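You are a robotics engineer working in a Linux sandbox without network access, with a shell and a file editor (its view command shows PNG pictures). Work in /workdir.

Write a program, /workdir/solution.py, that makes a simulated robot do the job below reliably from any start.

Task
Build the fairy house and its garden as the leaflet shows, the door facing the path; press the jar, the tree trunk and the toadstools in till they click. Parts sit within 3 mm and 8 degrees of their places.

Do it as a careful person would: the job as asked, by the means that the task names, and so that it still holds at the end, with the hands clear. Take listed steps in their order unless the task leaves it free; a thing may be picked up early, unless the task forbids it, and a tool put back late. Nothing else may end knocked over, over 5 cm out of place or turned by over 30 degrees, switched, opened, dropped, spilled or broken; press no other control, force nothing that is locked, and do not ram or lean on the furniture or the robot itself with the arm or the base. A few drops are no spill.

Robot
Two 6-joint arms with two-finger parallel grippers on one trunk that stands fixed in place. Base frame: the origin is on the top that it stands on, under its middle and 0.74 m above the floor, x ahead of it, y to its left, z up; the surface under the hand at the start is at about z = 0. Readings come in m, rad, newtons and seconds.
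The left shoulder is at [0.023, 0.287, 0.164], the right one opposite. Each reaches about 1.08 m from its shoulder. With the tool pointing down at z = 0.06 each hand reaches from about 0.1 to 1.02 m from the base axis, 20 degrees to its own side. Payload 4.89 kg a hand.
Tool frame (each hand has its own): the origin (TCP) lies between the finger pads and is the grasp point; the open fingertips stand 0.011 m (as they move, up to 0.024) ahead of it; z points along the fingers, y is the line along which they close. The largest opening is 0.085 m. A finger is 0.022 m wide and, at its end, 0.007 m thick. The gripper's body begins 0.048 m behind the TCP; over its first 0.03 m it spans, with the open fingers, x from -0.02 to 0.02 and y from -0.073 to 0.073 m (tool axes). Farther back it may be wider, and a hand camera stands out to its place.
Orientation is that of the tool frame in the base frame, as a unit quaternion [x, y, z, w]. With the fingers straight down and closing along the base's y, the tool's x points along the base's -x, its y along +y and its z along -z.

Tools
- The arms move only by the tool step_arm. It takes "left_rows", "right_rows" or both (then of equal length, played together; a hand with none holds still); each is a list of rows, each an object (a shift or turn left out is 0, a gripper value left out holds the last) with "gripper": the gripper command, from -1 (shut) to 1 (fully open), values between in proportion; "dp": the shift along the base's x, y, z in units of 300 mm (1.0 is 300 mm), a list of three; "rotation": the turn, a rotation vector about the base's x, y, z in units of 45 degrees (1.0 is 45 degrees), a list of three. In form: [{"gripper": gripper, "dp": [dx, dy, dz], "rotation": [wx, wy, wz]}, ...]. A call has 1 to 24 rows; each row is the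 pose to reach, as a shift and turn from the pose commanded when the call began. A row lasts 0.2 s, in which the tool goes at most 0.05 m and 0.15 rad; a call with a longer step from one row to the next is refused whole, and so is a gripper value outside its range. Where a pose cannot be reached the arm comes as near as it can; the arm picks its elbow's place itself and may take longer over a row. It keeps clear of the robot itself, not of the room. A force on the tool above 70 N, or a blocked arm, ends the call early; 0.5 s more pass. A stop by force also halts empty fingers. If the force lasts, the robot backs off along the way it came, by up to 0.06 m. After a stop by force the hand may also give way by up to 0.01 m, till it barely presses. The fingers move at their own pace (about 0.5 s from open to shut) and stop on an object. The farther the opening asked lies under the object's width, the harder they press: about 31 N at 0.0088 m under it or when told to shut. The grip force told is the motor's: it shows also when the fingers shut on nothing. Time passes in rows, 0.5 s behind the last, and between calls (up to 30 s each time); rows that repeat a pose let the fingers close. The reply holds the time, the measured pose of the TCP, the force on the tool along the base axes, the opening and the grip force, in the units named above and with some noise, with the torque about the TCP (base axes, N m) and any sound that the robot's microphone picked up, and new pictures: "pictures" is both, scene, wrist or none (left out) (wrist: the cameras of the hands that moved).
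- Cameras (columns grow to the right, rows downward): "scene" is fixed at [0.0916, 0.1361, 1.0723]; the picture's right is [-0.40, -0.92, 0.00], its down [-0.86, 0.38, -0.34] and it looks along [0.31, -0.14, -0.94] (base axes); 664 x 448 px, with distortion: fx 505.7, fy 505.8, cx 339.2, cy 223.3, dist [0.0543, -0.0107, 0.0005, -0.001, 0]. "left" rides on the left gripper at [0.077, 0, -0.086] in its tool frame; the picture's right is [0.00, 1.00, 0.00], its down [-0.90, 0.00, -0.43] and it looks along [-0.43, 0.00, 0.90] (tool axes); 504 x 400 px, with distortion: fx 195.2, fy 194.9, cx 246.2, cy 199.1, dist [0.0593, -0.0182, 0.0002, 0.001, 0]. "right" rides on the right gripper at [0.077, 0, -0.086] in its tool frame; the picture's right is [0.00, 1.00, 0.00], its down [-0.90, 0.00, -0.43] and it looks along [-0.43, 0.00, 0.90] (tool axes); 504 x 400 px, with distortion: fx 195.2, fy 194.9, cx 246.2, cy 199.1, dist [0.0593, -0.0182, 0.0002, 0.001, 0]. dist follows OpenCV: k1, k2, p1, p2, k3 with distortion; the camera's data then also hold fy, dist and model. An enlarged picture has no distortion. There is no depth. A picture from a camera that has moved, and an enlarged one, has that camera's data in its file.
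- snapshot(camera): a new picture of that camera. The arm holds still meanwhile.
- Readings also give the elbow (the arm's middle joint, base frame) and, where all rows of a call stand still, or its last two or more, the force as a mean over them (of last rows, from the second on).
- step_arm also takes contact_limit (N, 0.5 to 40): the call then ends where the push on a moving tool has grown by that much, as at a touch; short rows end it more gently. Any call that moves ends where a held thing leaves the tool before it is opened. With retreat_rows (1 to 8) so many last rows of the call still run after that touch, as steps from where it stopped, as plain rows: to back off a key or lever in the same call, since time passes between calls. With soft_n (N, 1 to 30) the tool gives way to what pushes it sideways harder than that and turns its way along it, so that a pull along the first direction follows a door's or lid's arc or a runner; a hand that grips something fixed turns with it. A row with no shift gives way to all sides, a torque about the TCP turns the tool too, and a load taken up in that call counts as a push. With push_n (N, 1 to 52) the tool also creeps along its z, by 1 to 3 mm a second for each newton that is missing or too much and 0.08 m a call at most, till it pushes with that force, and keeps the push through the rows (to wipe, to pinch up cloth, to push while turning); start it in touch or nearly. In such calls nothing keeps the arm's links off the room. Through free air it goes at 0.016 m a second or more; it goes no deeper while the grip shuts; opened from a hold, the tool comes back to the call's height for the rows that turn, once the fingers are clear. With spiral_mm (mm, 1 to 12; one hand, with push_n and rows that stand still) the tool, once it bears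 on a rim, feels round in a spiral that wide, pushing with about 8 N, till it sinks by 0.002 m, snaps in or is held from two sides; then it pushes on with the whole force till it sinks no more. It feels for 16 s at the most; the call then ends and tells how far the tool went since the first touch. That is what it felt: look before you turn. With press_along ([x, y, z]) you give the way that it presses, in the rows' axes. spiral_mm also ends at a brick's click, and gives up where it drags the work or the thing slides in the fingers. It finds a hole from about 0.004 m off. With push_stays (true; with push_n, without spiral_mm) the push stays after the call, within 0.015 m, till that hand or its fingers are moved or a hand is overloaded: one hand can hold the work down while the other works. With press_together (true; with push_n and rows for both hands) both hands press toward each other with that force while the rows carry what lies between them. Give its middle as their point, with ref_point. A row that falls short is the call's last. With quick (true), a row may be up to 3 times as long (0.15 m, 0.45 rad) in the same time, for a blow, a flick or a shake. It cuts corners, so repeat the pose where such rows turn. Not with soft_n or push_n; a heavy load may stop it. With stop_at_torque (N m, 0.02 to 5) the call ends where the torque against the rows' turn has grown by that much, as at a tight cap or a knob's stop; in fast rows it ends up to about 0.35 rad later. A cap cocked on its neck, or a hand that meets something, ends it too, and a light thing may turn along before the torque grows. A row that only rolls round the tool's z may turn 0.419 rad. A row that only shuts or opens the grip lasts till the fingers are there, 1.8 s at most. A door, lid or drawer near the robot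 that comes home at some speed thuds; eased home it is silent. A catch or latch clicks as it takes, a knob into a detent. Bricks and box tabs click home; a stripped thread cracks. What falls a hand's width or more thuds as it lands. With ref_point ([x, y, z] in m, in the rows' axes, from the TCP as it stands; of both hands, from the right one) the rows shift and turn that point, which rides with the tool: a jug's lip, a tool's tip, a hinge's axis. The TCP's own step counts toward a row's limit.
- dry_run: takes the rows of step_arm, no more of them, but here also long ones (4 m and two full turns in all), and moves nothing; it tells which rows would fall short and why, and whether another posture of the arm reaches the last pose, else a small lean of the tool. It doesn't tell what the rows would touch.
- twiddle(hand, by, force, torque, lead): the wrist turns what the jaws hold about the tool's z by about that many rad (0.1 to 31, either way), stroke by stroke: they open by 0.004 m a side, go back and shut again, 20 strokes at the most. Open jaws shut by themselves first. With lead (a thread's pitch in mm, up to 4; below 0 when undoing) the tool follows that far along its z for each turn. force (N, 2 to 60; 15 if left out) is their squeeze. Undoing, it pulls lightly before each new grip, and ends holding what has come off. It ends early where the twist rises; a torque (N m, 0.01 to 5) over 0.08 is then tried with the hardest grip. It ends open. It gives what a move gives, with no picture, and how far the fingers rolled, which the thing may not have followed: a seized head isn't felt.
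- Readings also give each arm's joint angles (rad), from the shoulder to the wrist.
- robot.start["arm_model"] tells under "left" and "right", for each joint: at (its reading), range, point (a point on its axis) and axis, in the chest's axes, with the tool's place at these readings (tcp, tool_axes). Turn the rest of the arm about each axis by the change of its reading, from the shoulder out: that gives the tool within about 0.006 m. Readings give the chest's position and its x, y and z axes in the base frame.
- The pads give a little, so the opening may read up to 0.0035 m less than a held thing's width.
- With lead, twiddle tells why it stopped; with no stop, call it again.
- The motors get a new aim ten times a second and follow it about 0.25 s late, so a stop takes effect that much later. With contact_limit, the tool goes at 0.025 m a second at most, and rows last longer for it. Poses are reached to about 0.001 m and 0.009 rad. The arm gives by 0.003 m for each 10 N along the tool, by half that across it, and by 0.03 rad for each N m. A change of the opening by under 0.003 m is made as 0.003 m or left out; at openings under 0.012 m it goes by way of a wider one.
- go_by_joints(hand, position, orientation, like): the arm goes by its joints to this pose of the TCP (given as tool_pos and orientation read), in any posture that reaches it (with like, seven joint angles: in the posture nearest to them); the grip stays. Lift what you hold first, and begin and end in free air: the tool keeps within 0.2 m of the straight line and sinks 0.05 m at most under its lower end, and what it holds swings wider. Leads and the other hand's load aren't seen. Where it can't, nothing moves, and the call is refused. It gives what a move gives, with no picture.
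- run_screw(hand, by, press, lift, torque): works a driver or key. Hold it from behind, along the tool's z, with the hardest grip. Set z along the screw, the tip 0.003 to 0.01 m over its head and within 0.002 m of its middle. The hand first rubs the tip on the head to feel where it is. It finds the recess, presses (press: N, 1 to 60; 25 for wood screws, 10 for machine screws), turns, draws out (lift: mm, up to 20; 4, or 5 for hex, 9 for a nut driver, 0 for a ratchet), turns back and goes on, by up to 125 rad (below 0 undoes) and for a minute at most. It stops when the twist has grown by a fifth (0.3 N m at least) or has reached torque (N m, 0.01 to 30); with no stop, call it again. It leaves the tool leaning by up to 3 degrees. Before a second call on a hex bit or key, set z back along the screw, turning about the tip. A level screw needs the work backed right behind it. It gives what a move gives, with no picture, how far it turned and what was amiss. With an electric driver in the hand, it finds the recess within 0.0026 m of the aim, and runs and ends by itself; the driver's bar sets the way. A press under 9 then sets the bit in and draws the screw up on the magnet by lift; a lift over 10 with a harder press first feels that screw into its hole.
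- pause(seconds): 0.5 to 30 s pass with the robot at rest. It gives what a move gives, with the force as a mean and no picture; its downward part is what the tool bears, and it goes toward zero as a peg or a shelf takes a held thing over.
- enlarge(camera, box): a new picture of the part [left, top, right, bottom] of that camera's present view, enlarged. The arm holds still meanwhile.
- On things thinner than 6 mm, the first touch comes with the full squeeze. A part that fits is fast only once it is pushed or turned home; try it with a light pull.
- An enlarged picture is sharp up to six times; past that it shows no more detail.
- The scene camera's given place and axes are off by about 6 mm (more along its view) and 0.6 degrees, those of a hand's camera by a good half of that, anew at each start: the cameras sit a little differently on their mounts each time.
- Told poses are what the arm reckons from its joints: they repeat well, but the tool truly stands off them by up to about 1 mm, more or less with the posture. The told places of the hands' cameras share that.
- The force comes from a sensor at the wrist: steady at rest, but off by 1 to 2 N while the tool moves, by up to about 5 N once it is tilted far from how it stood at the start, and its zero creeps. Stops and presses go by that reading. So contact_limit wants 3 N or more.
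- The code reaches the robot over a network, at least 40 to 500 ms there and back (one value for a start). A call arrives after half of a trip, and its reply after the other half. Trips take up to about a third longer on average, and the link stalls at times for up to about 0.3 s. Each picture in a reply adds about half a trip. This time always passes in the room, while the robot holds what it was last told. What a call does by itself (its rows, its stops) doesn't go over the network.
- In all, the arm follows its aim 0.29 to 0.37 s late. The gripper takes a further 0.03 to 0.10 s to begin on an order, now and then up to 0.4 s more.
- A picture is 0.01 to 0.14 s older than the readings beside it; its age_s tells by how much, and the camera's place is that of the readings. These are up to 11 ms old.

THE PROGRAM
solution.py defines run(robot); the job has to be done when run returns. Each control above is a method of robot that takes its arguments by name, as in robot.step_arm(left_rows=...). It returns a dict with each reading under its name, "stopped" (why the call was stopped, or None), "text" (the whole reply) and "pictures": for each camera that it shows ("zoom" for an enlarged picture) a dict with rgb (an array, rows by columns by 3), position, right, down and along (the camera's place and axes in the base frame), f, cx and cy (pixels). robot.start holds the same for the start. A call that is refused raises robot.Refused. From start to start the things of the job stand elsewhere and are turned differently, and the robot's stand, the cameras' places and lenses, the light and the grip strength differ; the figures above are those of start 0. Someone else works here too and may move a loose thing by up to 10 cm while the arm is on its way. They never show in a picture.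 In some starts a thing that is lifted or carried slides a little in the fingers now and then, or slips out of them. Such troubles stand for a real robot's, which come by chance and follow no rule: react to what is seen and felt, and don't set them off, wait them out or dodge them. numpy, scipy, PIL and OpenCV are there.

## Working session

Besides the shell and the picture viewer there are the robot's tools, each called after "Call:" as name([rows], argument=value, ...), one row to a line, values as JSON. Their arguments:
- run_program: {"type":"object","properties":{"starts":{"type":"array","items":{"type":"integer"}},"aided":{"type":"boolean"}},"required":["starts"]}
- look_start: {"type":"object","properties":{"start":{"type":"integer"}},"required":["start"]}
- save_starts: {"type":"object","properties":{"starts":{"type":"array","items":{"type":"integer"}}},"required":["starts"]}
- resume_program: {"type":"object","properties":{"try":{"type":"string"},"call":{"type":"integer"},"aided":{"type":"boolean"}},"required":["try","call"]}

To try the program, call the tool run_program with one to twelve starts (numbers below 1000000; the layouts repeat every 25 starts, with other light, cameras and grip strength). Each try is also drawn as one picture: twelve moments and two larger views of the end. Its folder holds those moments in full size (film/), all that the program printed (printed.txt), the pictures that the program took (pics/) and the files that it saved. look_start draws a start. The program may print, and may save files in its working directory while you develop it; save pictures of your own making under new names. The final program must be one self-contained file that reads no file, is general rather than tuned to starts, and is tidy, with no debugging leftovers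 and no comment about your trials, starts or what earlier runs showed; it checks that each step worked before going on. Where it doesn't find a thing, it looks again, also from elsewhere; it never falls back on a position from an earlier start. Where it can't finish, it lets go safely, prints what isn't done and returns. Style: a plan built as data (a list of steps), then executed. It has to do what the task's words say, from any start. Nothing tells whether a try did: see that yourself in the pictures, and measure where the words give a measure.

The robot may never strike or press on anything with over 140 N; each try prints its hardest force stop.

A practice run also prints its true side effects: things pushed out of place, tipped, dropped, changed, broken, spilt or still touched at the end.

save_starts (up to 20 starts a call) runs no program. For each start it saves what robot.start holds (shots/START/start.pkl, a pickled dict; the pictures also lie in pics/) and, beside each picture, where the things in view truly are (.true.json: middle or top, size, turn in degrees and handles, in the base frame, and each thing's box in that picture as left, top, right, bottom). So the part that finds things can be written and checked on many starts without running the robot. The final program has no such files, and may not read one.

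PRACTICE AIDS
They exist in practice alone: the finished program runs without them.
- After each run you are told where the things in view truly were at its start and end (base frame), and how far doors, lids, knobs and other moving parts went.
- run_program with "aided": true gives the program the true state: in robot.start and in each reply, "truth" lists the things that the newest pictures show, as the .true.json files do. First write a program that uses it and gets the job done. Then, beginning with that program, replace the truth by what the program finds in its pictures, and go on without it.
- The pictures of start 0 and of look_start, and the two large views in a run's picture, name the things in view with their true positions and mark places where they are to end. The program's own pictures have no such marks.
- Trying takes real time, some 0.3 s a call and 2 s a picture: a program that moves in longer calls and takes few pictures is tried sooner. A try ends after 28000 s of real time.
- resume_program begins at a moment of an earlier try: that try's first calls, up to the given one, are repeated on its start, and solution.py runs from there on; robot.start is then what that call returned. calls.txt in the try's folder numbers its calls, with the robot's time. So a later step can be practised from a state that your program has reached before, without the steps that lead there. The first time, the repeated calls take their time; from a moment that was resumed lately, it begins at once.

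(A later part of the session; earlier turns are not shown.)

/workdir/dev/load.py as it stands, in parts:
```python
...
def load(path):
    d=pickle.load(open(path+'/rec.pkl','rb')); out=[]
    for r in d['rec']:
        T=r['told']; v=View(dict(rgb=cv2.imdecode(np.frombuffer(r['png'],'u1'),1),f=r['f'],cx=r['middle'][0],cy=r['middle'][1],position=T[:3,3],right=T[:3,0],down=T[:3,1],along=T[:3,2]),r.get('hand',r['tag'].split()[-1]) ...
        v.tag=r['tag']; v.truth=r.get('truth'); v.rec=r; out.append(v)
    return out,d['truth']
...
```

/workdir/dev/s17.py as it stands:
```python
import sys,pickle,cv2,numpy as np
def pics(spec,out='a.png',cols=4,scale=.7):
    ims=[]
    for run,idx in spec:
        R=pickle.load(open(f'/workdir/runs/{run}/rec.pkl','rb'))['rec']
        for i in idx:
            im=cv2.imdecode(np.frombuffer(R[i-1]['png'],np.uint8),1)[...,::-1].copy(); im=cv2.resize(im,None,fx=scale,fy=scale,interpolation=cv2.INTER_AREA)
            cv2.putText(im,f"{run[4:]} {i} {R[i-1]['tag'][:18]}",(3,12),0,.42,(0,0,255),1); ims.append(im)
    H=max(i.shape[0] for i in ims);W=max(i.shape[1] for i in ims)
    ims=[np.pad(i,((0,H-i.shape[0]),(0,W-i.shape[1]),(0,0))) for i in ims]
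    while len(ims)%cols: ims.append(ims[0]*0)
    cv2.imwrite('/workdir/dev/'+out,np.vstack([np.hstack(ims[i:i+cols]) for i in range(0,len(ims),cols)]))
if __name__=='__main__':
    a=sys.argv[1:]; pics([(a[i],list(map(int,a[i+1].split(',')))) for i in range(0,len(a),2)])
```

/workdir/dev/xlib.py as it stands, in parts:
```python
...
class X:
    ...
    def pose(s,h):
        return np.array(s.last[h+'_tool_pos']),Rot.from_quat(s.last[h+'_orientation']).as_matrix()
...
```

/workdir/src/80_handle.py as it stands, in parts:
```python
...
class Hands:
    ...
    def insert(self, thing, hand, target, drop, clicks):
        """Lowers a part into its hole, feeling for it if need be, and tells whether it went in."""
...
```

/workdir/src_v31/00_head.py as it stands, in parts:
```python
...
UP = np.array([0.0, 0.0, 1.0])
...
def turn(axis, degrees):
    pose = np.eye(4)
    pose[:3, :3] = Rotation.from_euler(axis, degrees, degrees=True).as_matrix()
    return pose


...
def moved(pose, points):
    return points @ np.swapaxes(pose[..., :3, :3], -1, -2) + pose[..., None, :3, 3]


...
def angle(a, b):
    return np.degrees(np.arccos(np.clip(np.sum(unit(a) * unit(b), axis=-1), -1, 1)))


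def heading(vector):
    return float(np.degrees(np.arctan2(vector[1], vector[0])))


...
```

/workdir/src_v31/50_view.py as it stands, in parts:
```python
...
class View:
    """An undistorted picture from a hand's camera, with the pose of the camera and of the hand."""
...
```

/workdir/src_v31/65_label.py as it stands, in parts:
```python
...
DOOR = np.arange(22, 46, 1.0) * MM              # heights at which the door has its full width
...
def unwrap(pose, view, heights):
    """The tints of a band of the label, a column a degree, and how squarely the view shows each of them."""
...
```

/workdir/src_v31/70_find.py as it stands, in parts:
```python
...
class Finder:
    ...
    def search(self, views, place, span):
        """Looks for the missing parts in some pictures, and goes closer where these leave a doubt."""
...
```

```bash
cd /workdir; cat src/65_label.py; for r in 133 143 138; do echo $r; grep -v hunch runs/037_start$r/log.txt | grep -E "toadstool" | grep -E "examine|PLAN|SHOVE| ! transfer" | cut -c1-150 | head -16; done
```

```text
# ---------------------------------------------------------------- which way the jar, the crown and the bird face

LABEL_RADIUS, LABEL_MIDDLE = 0.029, 0.04525
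STONES = np.arange(18, 27, 0.5) * MM            # heights of the stonework, next to the mouth
DOOR = np.arange(22, 46, 1.0) * MM              # heights at which the door has its full width
DOOR_WIDTH = 46                                 # degrees
UPENDED = shift(z=2 * LABEL_MIDDLE) @ turn("x", 180)
IN_THE_BORE, ROUND_THE_BORE = 0.002, 0.008      # radii on the crown's flat ends


def unwrap(pose, view, heights):
    """The tints of a band of the label, a column a degree, and how squarely the view shows each of them."""
    normals = np.c_[circle(360), np.zeros(360)]
    points = LABEL_RADIUS * normals + heights[:, None, None] * UP
    facing = np.sum(unit(moved(inv(pose), view.eye) - points) * normals, axis=-1)
    pixels = view.project(moved(pose, points)).astype(np.float32)
    band = tints(cv2.remap(view.smooth, pixels, None, cv2.INTER_LINEAR)) - view.cast
    return band, np.maximum(facing - 0.15, 0) * view.shows(pixels)


def stonework(pose, views):
    """How much of the band where the stones should be is darker than the paper beside it."""
    total, weight = 0.0, 1e-6
    for view in views:
        band, facing = unwrap(pose, view, STONES)
        shade = np.percentile(band[..., 2], 75, axis=0) - band[..., 2]
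        total += np.sum(facing * np.clip(shade / 0.08 - 1, 0, 1))
        weight += facing.sum()
    return total / weight


def door_turn(pose, views):
    """How far the jar must be turned about its axis to have the blue door on its -y side; None if no door shows."""
    blue, weight = np.zeros(360), np.zeros(360)
    for view in views:
        band, facing = unwrap(pose, view, DOOR)
        blue += np.sum(facing * np.clip((band[..., 1] - band[..., 0]) / 0.35 - 0.2, 0, 1), axis=0)
        weight += facing.sum(axis=0)
    blue = np.where(weight > 0.3, blue / np.maximum(weight, 1e-6) - 0.5, 0)
    offsets = (np.arange(360) - np.arange(360)[:, None] + 180) % 360 - 180
    template = np.where(np.abs(offsets) <= DOOR_WIDTH / 2, 1, -1) * (np.abs(offsets) <= DOOR_WIDTH / 2 + 10)
    door = int(np.argmax(template @ blue))
    if template[door] @ blue < 0.36 * np.abs(template[door]).sum():
        return None
    share = np.abs(template[door]) * (blue + 0.5)
    return door + offsets[door] @ share / share.sum() + 90


def along_the_bore(crown, pose, views):
    """The crown's pose, turned about its middle so that its ends lie on a dark spot; None if no bore shows."""
    turns = np.array([turn("z", yaw) @ turn("x", tilt) for yaw in range(0, 360, 3) for tilt in range(0, 91, 3)])
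    poses, darkness = shift(*moved(pose, crown.middle)[0]) @ turns @ shift(*-crown.middle), 0
    for view, (height, outward) in product(views, ((0, -1), (2 * crown.middle[2], 1))):
        rings = [view.project(moved(poses, np.c_[radius * circle(8), np.full(8, height)])).astype(np.float32)
                 for radius in (IN_THE_BORE, ROUND_THE_BORE)]
        inner, outer = (np.log(cv2.remap(view.smooth, ring, None, cv2.INTER_LINEAR).sum(-1) + 15) for ring in rings)
        facing = outward * np.sum(poses[:, :3, 2] * (view.eye - moved(poses, height * UP)[:, 0]), axis=-1) > 0
        darkness = darkness + facing * np.maximum(outer.min(axis=1) - inner.mean(axis=1), 0)
    return poses[darkness.argmax()] if darkness.max() > 0.5 else None


def beak_turn(bird, pose, views):
    """How far the bird must be turned about its axis for its beak, head and tail to cover their colours."""
    turns, cover = np.arange(0, 360, 3), np.zeros(120)
    for view in views:
        chances = view.likeness(view.smooth)
        chances[..., COLOUR_INDEX["yellow"]] += chances[..., COLOUR_INDEX["clay"]]
        for number, degrees in enumerate(turns):
            turned = strokes(view, bird.pieces, pose @ turn("z", degrees), True)
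            layers, numbers, _ = paint(turned, view.project, view.size)
            for colour, weight in (("blue", 1), ("yellow", 3)):
                mask = np.isin(numbers, [k for k, stroke in enumerate(layers) if stroke.piece.colour == colour])
                cover[number] += weight * np.sum(chances[mask, COLOUR_INDEX[colour]] - 0.3)
    return turns[cover.argmax()]


133
 122.1 examine back red toadstool pic 21 0.49 [360.5, 14.6, 21.3] tilt 168 dir 85 yaw 173 True | err [-0.5, -0.4, -0.7] true tilt 168 yaw 67.0
 267.3 examine yellow toadstool pic 42 0.79 [399.2, -233.2, 10.0] tilt 72 dir -16 yaw 76 True | err [0.2, -0.2, 0.0] true tilt 73 yaw -122.0
 267.3 PLAN yellow toadstool #138 right cost 2.2 w 42 open 52/56 lean 0/0 to [405.0, -45.1, 28.0] tilt 72 dir -16 yaw 76 
 304.4 examine yellow toadstool pic 45 0.77 [402.7, -45.9, 28.1] tilt 72 dir -16 yaw 76 True | err [-0.3, -0.9, 0.1] true tilt 73 yaw -122.0
 304.4 PLAN yellow toadstool #157 left cost 2.3 w 26 open 40/40 lean 19/52 to [372.5, 207.8, 32.2] tilt 0 dir -55 yaw 120 SEAT
 356.3 examine yellow toadstool pic 50 0.85 [373.1, 207.5, 33.1] tilt 0 dir 33 yaw 120 True | err [0.1, -0.5, 1.1] true tilt 1 yaw -110.0
 367.8 examine front red toadstool pic 52 0.66 [494.9, -46.2, 10.2] tilt 72 dir 71 yaw 161 True | err [-0.1, -0.2, 0.2] true tilt 73 yaw -68.0
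 367.8 PLAN front red toadstool #195 right cost 7.1 w 22 open 28/36 lean 0/0 to [405.0, -45.1, 28.0] tilt 72 dir 71 yaw 161 
 388.3   ! transfer the fingers closed to 16 mm on the front red toadstool, which is not as planned
 427.9 examine front red toadstool pic 61 0.72 [497.9, -55.2, 10.8] tilt 72 dir 98 yaw -171 True | err [-0.1, -0.2, 0.8] true tilt 73 yaw -40.0
 427.9 PLAN front red toadstool #223 right cost 3.6 w 42 open 50/56 lean 0/0 to [405.0, -45.4, 27.9] tilt 72 dir 98 yaw -171 
 525.4 examine front red toadstool pic 70 0.74 [500.6, -148.5, 9.5] tilt 71 dir 115 yaw -153 True | err [-0.4, -0.5, -0.5] true tilt 72 yaw 24.0
 525.4 PLAN front red toadstool #257 left cost 3.4 w 42 open 50/56 lean 0/0 to [405.0, -45.5, 28.3] tilt 71 dir 145 yaw -123 
 583.6 examine front red toadstool pic 73 0.70 [404.3, -62.2, 28.2] tilt 71 dir -178 yaw -88 True | err [-0.7, -0.2, 0.2] true tilt 73 yaw -40.0
 583.6 PLAN front red toadstool #281 right cost 2.1 w 26 open 40/40 lean 19/53 to [372.7, 91.5, 32.2] tilt 0 dir -52 yaw -135 SEAT
 626.3 examine front red toadstool pic 78 0.77 [372.7, 91.8, 31.1] tilt 0 dir 153 yaw -143 True | err [-0.3, -0.2, -0.9] true tilt 1 yaw -58.0
143
 124.4 examine yellow toadstool pic 20 0.15 None True 
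 136.4 examine yellow toadstool pic 22 0.69 [294.7, -424.9, 10.4] tilt 70 dir -19 yaw 69 True | err [-0.3, 0.1, 0.4] true tilt 72 yaw 149.0
 291.7 examine yellow toadstool pic 43 0.65 [295.2, -424.8, 9.5] tilt 72 dir -19 yaw 67 True | err [0.2, 0.2, -0.5] true tilt 72 yaw 149.0
 291.7 PLAN yellow toadstool #142 right cost 13.2 w 22 open 28/36 lean 0/0 to [330.0, -136.8, 32.1] tilt 72 dir 41 yaw 127 
 308.6   ! transfer the fingers closed to 17 mm on the yellow toadstool, which is not as planned
 342.6 examine yellow toadstool pic 52 0.78 [288.0, -430.0, 10.1] tilt 72 dir 10 yaw 98 True | err [-0.0, -0.0, 0.1] true tilt 73 yaw 148.0
 342.6 PLAN yellow toadstool #169 right cost 16.1 w 40 open 46/54 lean 17/17 to [270.0, -136.1, 32.1] tilt 72 dir 40 yaw 128 
 362.4   ! transfer the fingers closed to 36 mm on the yellow toadstool, which is not as planned
 399.9 examine yellow toadstool pic 61 0.79 [286.2, -430.6, 10.5] tilt 70 dir 8 yaw 98 True | err [0.2, -0.6, 0.5] true tilt 72 yaw 146.0
 399.9 PLAN yellow toadstool #199 right cost 15.2 w 40 open 48/54 lean 17/17 to [270.0, -136.2, 32.5] tilt 70 dir 38 yaw 128 
 417.9   ! transfer the fingers closed to 43 mm on the yellow toadstool, which is not as planned
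 450.2 examine yellow toadstool pic 70 0.74 [283.8, -430.7, 10.3] tilt 71 dir 8 yaw 99 True | err [-0.2, 0.3, 0.3] true tilt 72 yaw 147.0
 502.4 examine yellow toadstool pic 75 0.79 [284.5, -430.6, 10.2] tilt 71 dir 7 yaw 100 True | err [0.5, 0.4, 0.2] true tilt 72 yaw 147.0
 502.4 SHOVE yellow toadstool right [259.3, -406.3, 47.1, 145.6, 84.0, -25.7] [301.7, -430.8, 47.1]
 531.0 examine yellow toadstool pic 77 0.79 [284.4, -430.7, 10.1] tilt 72 dir 6 yaw 96 True | err [-0.6, 0.3, 0.1] true tilt 73 yaw 144.0
 531.0 PLAN yellow toadstool #261 right cost 7.4 w 42 open 48/56 lean 34/34 to [270.0, -136.2, 32.1] tilt 72 dir 66 yaw 156 
138
 355.6 examine yellow toadstool pic 47 0.82 [389.9, -226.9, 28.3] tilt 0 dir -66 yaw 0 True | err [-0.1, 0.1, 0.3] true tilt 0 yaw 90.0
 355.6 PLAN yellow toadstool #165 right cost 0.2 w 26 open 40/40 lean 0/0 to [469.1, 40.9, 32.1] tilt 0 dir -141 yaw 14 SEAT
 412.4 examine yellow toadstool pic 52 0.85 [469.1, 40.3, 32.5] tilt 0 dir -14 yaw 15 True | err [0.1, -0.7, 0.5] true tilt 1 yaw 103.0
 419.6 examine front red toadstool pic 54 0.71 [437.2, -51.7, 10.2] tilt 71 dir 150 yaw -118 True | err [0.2, 0.3, 0.2] true tilt 73 yaw 12.0
 419.6 PLAN front red toadstool #201 right cost 8.6 w 22 open 30/36 lean 34/34 to [285.0, 24.3, 10.2] tilt 71 dir 120 yaw -148 
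 456.5   ! transfer the fingers closed to 17 mm on the front red toadstool, which is not as planned
 501.3 examine front red toadstool pic 63 0.70 [442.1, -47.9, 10.0] tilt 72 dir -171 yaw -79 True | err [0.1, 0.1, -0.0] true tilt 73 yaw 51.0
 501.3 PLAN front red toadstool #234 right cost 2.1 w 42 open 52/56 lean 0/0 to [285.0, 24.4, 10.0] tilt 72 dir -171 yaw -79 
 544.5 examine front red toadstool pic 66 0.86 [286.0, 24.1, 10.1] tilt 72 dir -171 yaw -80 True | err [0.0, 0.1, 0.1] true tilt 73 yaw 51.0
 544.5 PLAN front red toadstool #253 left cost 2.3 w 26 open 40/40 lean 19/52 to [471.5, 156.9, 32.1] tilt 0 dir -157 yaw -16 SEAT
 602.2 examine front red toadstool pic 71 0.74 [471.8, 157.5, 33.4] tilt 0 dir -171 yaw -20 True | err [0.8, 0.5, 1.4] true tilt 0 yaw 80.0
 614.0 examine back red toadstool pic 73 0.74 [363.8, -325.8, 9.9] tilt 73 dir -176 yaw -90 True | err [-0.2, 0.2, -0.1] true tilt 73 yaw -38.0
 614.0 PLAN back red toadstool #289 right cost 0.2 w 26 open 40/40 lean 2/2 to [285.0, 24.4, 9.9] tilt 73 dir -120 yaw -33 
 654.3 examine back red toadstool pic 76 0.84 [282.5, 25.0, 10.0] tilt 72 dir -128 yaw -40 True | err [0.5, 0.0, 0.0] true tilt 72 yaw 89.0
 654.3 PLAN back red toadstool #308 right cost 1.9 w 26 open 40/40 lean 34/37 to [396.9, 178.4, 32.1] tilt 0 dir -157 yaw -76 SEAT
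 707.8 examine back red toadstool pic 81 0.78 [397.1, 177.8, 32.6] tilt 0 dir -127 yaw -74 True | err [1.1, -0.2, 0.6] true tilt 0 yaw 33.0
```

```bash
cd /workdir; python3 - <<'E'
import glob,re
out=[]
for f in sorted(glob.glob('runs/0[2-3]*_start*/log.txt')):
    if int(f[5:8])<24: continue
    for l in open(f):
        m=re.search(r'examine jar pic (\d+) .* tilt 0 dir \S+ yaw (\S+) True .*true tilt \d+ yaw (\S+)',l)
        if m: out.append((round((float(m[2])-float(m[3])+180)%360-180),f[5:].split('/')[0],m[1]))
        if 'ADJUST' in l: print(f[5:].split('/')[0],l[:110].strip())
import collections
print(sorted(collections.Counter(o[0] for o in out).items())); print([o for o in out if abs(o[0])>=3])
E
cd dev; python3 s17.py 037_start135 35,36,37,38,39,41
```

```text
024_start26 666.2 ADJUST tree crown #408 left cost 0.1 w 43 open 57/57 lean 0/0 to [216.1, 197.4, 81.0] tilt 0 dir 142 ya
024_start28 283.4 ADJUST jar #130 left cost 0.0 w 58 open 72/72 lean 0/0 to [424.5, 101.1, 61.0] tilt 0 dir -16 yaw -90
024_start35 329.5 ADJUST jar #175 left cost 0.0 w 58 open 72/72 lean 0/0 to [374.7, -49.3, 61.0] tilt 0 dir 28 yaw -90
024_start41 793.2 ADJUST tree crown #365 left cost 0.0 w 43 open 57/57 lean 0/0 to [332.7, 87.9, 81.0] tilt 0 dir 166 yaw
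024_start43 708.2 ADJUST tree crown #392 left cost 0.0 w 43 open 57/57 lean 0/0 to [382.0, 43.0, 81.0] tilt 0 dir -74 yaw
024_start43 743.6 ADJUST tree crown #412 left cost 0.0 w 43 open 57/57 lean 0/0 to [381.7, 43.0, 81.0] tilt 0 dir -83 yaw
024_start43 818.7 ADJUST bird #456 left cost 0.6 w 16 open 30/30 lean 0/0 to [382.2, 43.1, 106.0] tilt 0 dir -91 yaw -89
024_start43 856.5 ADJUST bird #477 left cost 0.6 w 16 open 30/30 lean 0/0 to [382.4, 43.0, 106.0] tilt 0 dir -93 yaw -89
024_start43 1306.6 ADJUST tree crown #744 right cost 0.1 w 43 open 57/57 lean 7/0 to [381.2, 40.9, 81.0] tilt 0 dir -106 y
024_start77 327.7 ADJUST jar #157 left cost 0.0 w 58 open 72/72 lean 0/0 to [374.9, 0.0, 61.0] tilt 0 dir -32 yaw -90
027_start44 771.0 ADJUST bird #376 left cost 0.6 w 16 open 30/30 lean 0/0 to [436.0, 65.1, 106.0] tilt 0 dir -103 yaw 179
027_start61 718.4 ADJUST bird #347 left cost 0.6 w 16 open 30/30 lean 0/0 to [476.9, -16.1, 106.0] tilt 0 dir 176 yaw 179
027_start65 775.1 ADJUST tree crown #413 left cost 0.1 w 43 open 57/57 lean 0/0 to [348.2, 86.4, 81.0] tilt 0 dir -60 yaw
028_start53 255.4 ADJUST jar #132 left cost 0.0 w 58 open 72/72 lean 0/0 to [425.5, 100.4, 61.0] tilt 0 dir 40 yaw -90
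030_start102 717.8 ADJUST tree crown #416 left cost 0.0 w 43 open 57/57 lean 0/0 to [398.1, 86.3, 81.0] tilt 0 dir -43 yaw
030_start102 954.9 ADJUST bird #535 left cost 0.7 w 16 open 30/30 lean 0/0 to [398.8, 86.4, 106.0] tilt 0 dir -41 yaw -90
030_start103 276.6 ADJUST jar #141 left cost 0.0 w 58 open 72/72 lean 0/0 to [425.2, 99.8, 61.0] tilt 0 dir 114 yaw -90
030_start109 664.4 ADJUST bird #370 left cost 0.7 w 16 open 30/30 lean 0/0 to [412.5, 31.0, 106.0] tilt 0 dir -3 yaw -86
037_start128 257.3 ADJUST jar #134 left cost 0.0 w 58 open 72/72 lean 0/0 to [424.8, 100.2, 61.0] tilt 0 dir 71 yaw -90
037_start134 355.0 ADJUST jar #181 left cost 0.0 w 58 open 72/72 lean 0/0 to [395.1, -55.2, 61.0] tilt 0 dir -48 yaw -85
037_start134 802.6 ADJUST bird #463 left cost 0.6 w 16 open 30/30 lean 0/0 to [412.7, 32.5, 106.0] tilt 0 dir -73 yaw -85
037_start135 313.1 ADJUST jar #163 left cost 0.0 w 58 open 72/72 lean 0/0 to [374.0, -50.3, 61.0] tilt 0 dir 35 yaw -90
037_start138 931.9 ADJUST bird #447 left cost 0.0 w 16 open 30/30 lean 0/0 to [392.0, 14.4, 106.0] tilt 0 dir -161 yaw 89
037_start140 788.6 ADJUST bird #383 left cost 0.6 w 16 open 30/30 lean 0/0 to [348.9, 86.2, 106.0] tilt 0 dir -104 yaw -90
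[(-9, 1), (-8, 1), (-6, 1), (-5, 3), (-4, 1), (-3, 4), (-2, 8), (-1, 38), (0, 75), (1, 24), (2, 9), (3, 3), (4, 5), (7, 2)]
[(-6, '024_start28', '32'), (-5, '024_start35', '46'), (7, '024_start77', '38'), (4, '026_start39', '32'), (-3, '027_start44', '43'), (3, '028_start102', '39'), (-5, '028_start53', '31'), (4, '028_start53', '36'), (4, '028_start53', '45'), (-3, '028_start60', '40'), (-3, '030_start103', '35'), (7, '030_start103', '40'), (3, '030_start103', '48'), (4, '030_start108', '39'), (-3, '030_start66', '40'), (-5, '030_start66', '45'), (-8, '037_start128', '32'), (3, '037_start128', '45'), (4, '037_start133', '40'), (-9, '037_start135', '39'), (-4, '037_start138', '38')]
```

View /workdir/dev/a.png

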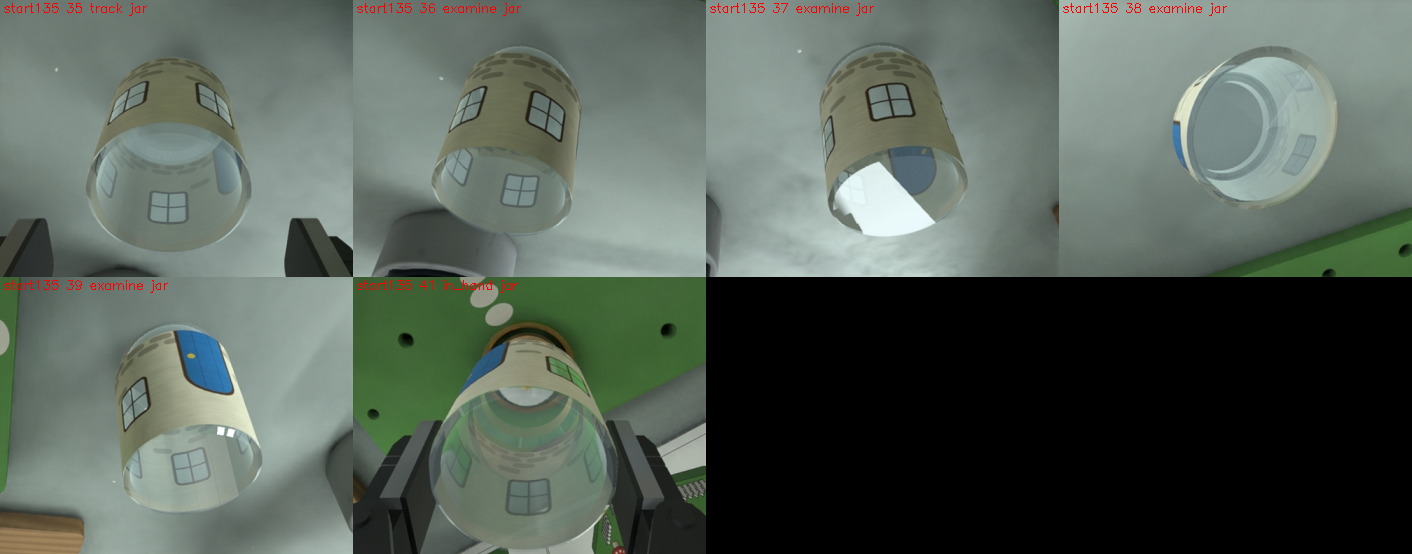

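```bash
cd /workdir/dev; cat > s67.py <<'E'
from s24 import *
import glob,re
ev=[]
for f in sorted(glob.glob('/workdir/runs/0[2-3]*_start*/log.txt')):
    run=f.split('/')[3]
    if int(run[:3])<24: continue
    ms=[m for l in open(f) if (m:=re.search(r'examine jar pic (\d+) .* tilt 0 dir \S+ yaw (\S+) (True|False) .*true tilt 0 yaw (\S+)',l))]
    if not ms: continue
    R=pickle.load(open(f'/workdir/runs/{run}/rec.pkl','rb'))['rec']
    for m in ms:
        pic=int(m[1]); pose=[p for n,k,p in R[pic]['things'] if n=='jar'][0]
        if pose is None: continue
        idx=[]
        i=pic
        while R[i-1]['tag']=='examine jar' and len(idx)<6 and (not idx or R[i]['t']-R[i-1]['t']<25): idx.insert(0,i); i-=1
        V=[]
        for i in idx:
            r=R[i-1]; T=r['told']; v=View(dict(rgb=cv2.imdecode(np.frombuffer(r['png'],'u1'),1),f=r['f'],cx=r['middle'][0],cy=r['middle'][1],position=T[:3,3],right=T[:3,0],down=T[:3,1],along=T[:3,2]),r['hand'],inv(T)@r['camera'],r['tool'],r['opening']); V.append(v)
        true=pose@turn('z',float(m[4])-heading(pose[:3,0]))
        bands=[unwrap(true,v,DOOR) for v in V]
        ev.append(dict(run=run,pic=pic,err=(float(m[2])-float(m[4])+180)%360-180,known=m[3]=='True',eyes=[moved(inv(true),v.eye)[0] for v in V],
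            blue=[np.clip((b[...,1]-b[...,0])/0.35-0.2,0,1).astype('f2') for b,f_ in bands],facing=[f_.astype('f2') for b,f_ in bands]))
pickle.dump(ev,open('doors.pkl','wb')); print(len(ev))
E
time OPENBLAS_NUM_THREADS=1 python3 s67.py; cat > s68.py <<'E'
from load import *
ev=pickle.load(open('doors.pkl','rb'))
for e in ev:
    if e['known'] and abs(e['err'])>=4:
        print(e['run'],e['pic'],round(e['err']),[(round((heading(x)+90+180)%360-180),round(float(angle(x-0.034*UP,UP)))) for x in e['eyes']])
best=np.array([(min(abs((heading(x)+90+180)%360-180) for x in e['eyes']),abs(e['err'])) for e in ev if e['known']])
for a in range(0,90,10):
    m=(best[:,0]>=a)&(best[:,0]<a+10); print(a,m.sum(),best[m,1].mean().round(1) if m.any() else '',best[m,1].max() if m.any() else '')
E
python3 s68.py
```

```text
183
024_start28 32 -6 [(125, 43), (-143, 43), (-22, 14), (36, 44)]
024_start35 46 -5 [(131, 44), (42, 45)]
024_start77 38 7 [(172, 44), (-70, 44), (48, 13), (110, 43), (-128, 44), (-40, 44)]
026_start39 32 4 [(-29, 26), (-119, 44)]
028_start53 31 -5 [(131, 45), (-114, 12), (43, 44)]
028_start53 36 4 [(-126, 43), (-35, 44)]
028_start53 45 4 [(5, 26), (-116, 44)]
030_start103 40 7 [(-123, 44), (-32, 45)]
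030_start108 39 4 [(-119, 44), (-31, 44)]
030_start66 45 -5 [(29, 26), (121, 44)]
037_start128 32 -8 [(125, 43), (-143, 44), (-53, 14), (36, 44)]
037_start133 40 4 [(-120, 44), (-31, 44)]
037_start135 39 -9 [(93, 44), (155, 44), (-23, 13), (34, 44)]
037_start138 38 -4 [(-178, 26), (59, 45), (-89, 45), (-29, 44)]
0 64 0.8 4.0
10 15 0.7 2.0
20 52 1.2 9.0
30 39 1.5 8.0
40 4 2.8 5.0
50 1 1.0 1.0
60 0  
70 0  
80 0  
real	0m19.137s
user	0m12.168s
sys	0m2.781s
```

```bash
cd /workdir; ls; wc -l src/*.py; cat build.sh; cat src/65_label.py
```

```text
__pycache__
build.sh
dev
pics
runs
shots
solution.py
src
src_v31
start0
    87 src/00_head.py
   171 src/10_shapes.py
   122 src/20_arm.py
   175 src/30_room.py
   172 src/40_motion.py
    33 src/45_colour.py
   115 src/50_view.py
   126 src/55_fit.py
   194 src/60_search.py
    76 src/65_label.py
   214 src/70_find.py
   247 src/75_grasp.py
   195 src/80_handle.py
   148 src/90_plan.py
  2075 total
#!/bin/bash
# build.sh [extra files...] : concatenates the modules
cd /workdir; cat src/*.py "$@" > solution.py; python3 -m py_compile solution.py && wc -l solution.py
# ---------------------------------------------------------------- which way the jar, the crown and the bird face

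LABEL_RADIUS, LABEL_MIDDLE = 0.029, 0.04525
STONES = np.arange(18, 27, 0.5) * MM            # heights of the stonework, next to the mouth
DOOR = np.arange(22, 46, 1.0) * MM              # heights at which the door has its full width
DOOR_WIDTH = 46                                 # degrees
UPENDED = shift(z=2 * LABEL_MIDDLE) @ turn("x", 180)
IN_THE_BORE, ROUND_THE_BORE = 0.002, 0.008      # radii on the crown's flat ends


def unwrap(pose, view, heights):
    """The tints of a band of the label, a column a degree, and how squarely the view shows each of them."""
    normals = np.c_[circle(360), np.zeros(360)]
    points = LABEL_RADIUS * normals + heights[:, None, None] * UP
    facing = np.sum(unit(moved(inv(pose), view.eye) - points) * normals, axis=-1)
    pixels = view.project(moved(pose, points)).astype(np.float32)
    band = tints(cv2.remap(view.smooth, pixels, None, cv2.INTER_LINEAR)) - view.cast
    return band, np.maximum(facing - 0.15, 0) * view.shows(pixels)


def stonework(pose, views):
    """How much of the band where the stones should be is darker than the paper beside it."""
    total, weight = 0.0, 1e-6
    for view in views:
        band, facing = unwrap(pose, view, STONES)
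        shade = np.percentile(band[..., 2], 75, axis=0) - band[..., 2]
        total += np.sum(facing * np.clip(shade / 0.08 - 1, 0, 1))
        weight += facing.sum()
    return total / weight


def door_turn(pose, views):
    """How far the jar must be turned about its axis to have the blue door on its -y side; None if no door shows."""
    blue, weight = np.zeros(360), np.zeros(360)
    for view in views:
        band, facing = unwrap(pose, view, DOOR)
        blue += np.sum(facing * np.clip((band[..., 1] - band[..., 0]) / 0.35 - 0.2, 0, 1), axis=0)
        weight += facing.sum(axis=0)
    blue = np.where(weight > 0.3, blue / np.maximum(weight, 1e-6) - 0.5, 0)
    offsets = (np.arange(360) - np.arange(360)[:, None] + 180) % 360 - 180
    template = np.where(np.abs(offsets) <= DOOR_WIDTH / 2, 1, -1) * (np.abs(offsets) <= DOOR_WIDTH / 2 + 10)
    door = int(np.argmax(template @ blue))
    if template[door] @ blue < 0.36 * np.abs(template[door]).sum():
        return None
    share = np.abs(template[door]) * (blue + 0.5)
    return door + offsets[door] @ share / share.sum() + 90


def along_the_bore(crown, pose, views):
    """The crown's pose, turned about its middle so that its ends lie on a dark spot; None if no bore shows."""
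    turns = np.array([turn("z", yaw) @ turn("x", tilt) for yaw in range(0, 360, 3) for tilt in range(0, 91, 3)])
    poses, darkness = shift(*moved(pose, crown.middle)[0]) @ turns @ shift(*-crown.middle), 0
    for view, (height, outward) in product(views, ((0, -1), (2 * crown.middle[2], 1))):
        rings = [view.project(moved(poses, np.c_[radius * circle(8), np.full(8, height)])).astype(np.float32)
                 for radius in (IN_THE_BORE, ROUND_THE_BORE)]
        inner, outer = (np.log(cv2.remap(view.smooth, ring, None, cv2.INTER_LINEAR).sum(-1) + 15) for ring in rings)
        facing = outward * np.sum(poses[:, :3, 2] * (view.eye - moved(poses, height * UP)[:, 0]), axis=-1) > 0
        darkness = darkness + facing * np.maximum(outer.min(axis=1) - inner.mean(axis=1), 0)
    return poses[darkness.argmax()] if darkness.max() > 0.5 else None


def beak_turn(bird, pose, views):
    """How far the bird must be turned about its axis for its beak, head and tail to cover their colours."""
    turns, cover = np.arange(0, 360, 3), np.zeros(120)
    for view in views:
        chances = view.likeness(view.smooth)
        chances[..., COLOUR_INDEX["yellow"]] += chances[..., COLOUR_INDEX["clay"]]
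        for number, degrees in enumerate(turns):
            turned = strokes(view, bird.pieces, pose @ turn("z", degrees), True)
            layers, numbers, _ = paint(turned, view.project, view.size)
            for colour, weight in (("blue", 1), ("yellow", 3)):
                mask = np.isin(numbers, [k for k, stroke in enumerate(layers) if stroke.piece.colour == colour])
                cover[number] += weight * np.sum(chances[mask, COLOUR_INDEX[colour]] - 0.3)
    return turns[cover.argmax()]
```

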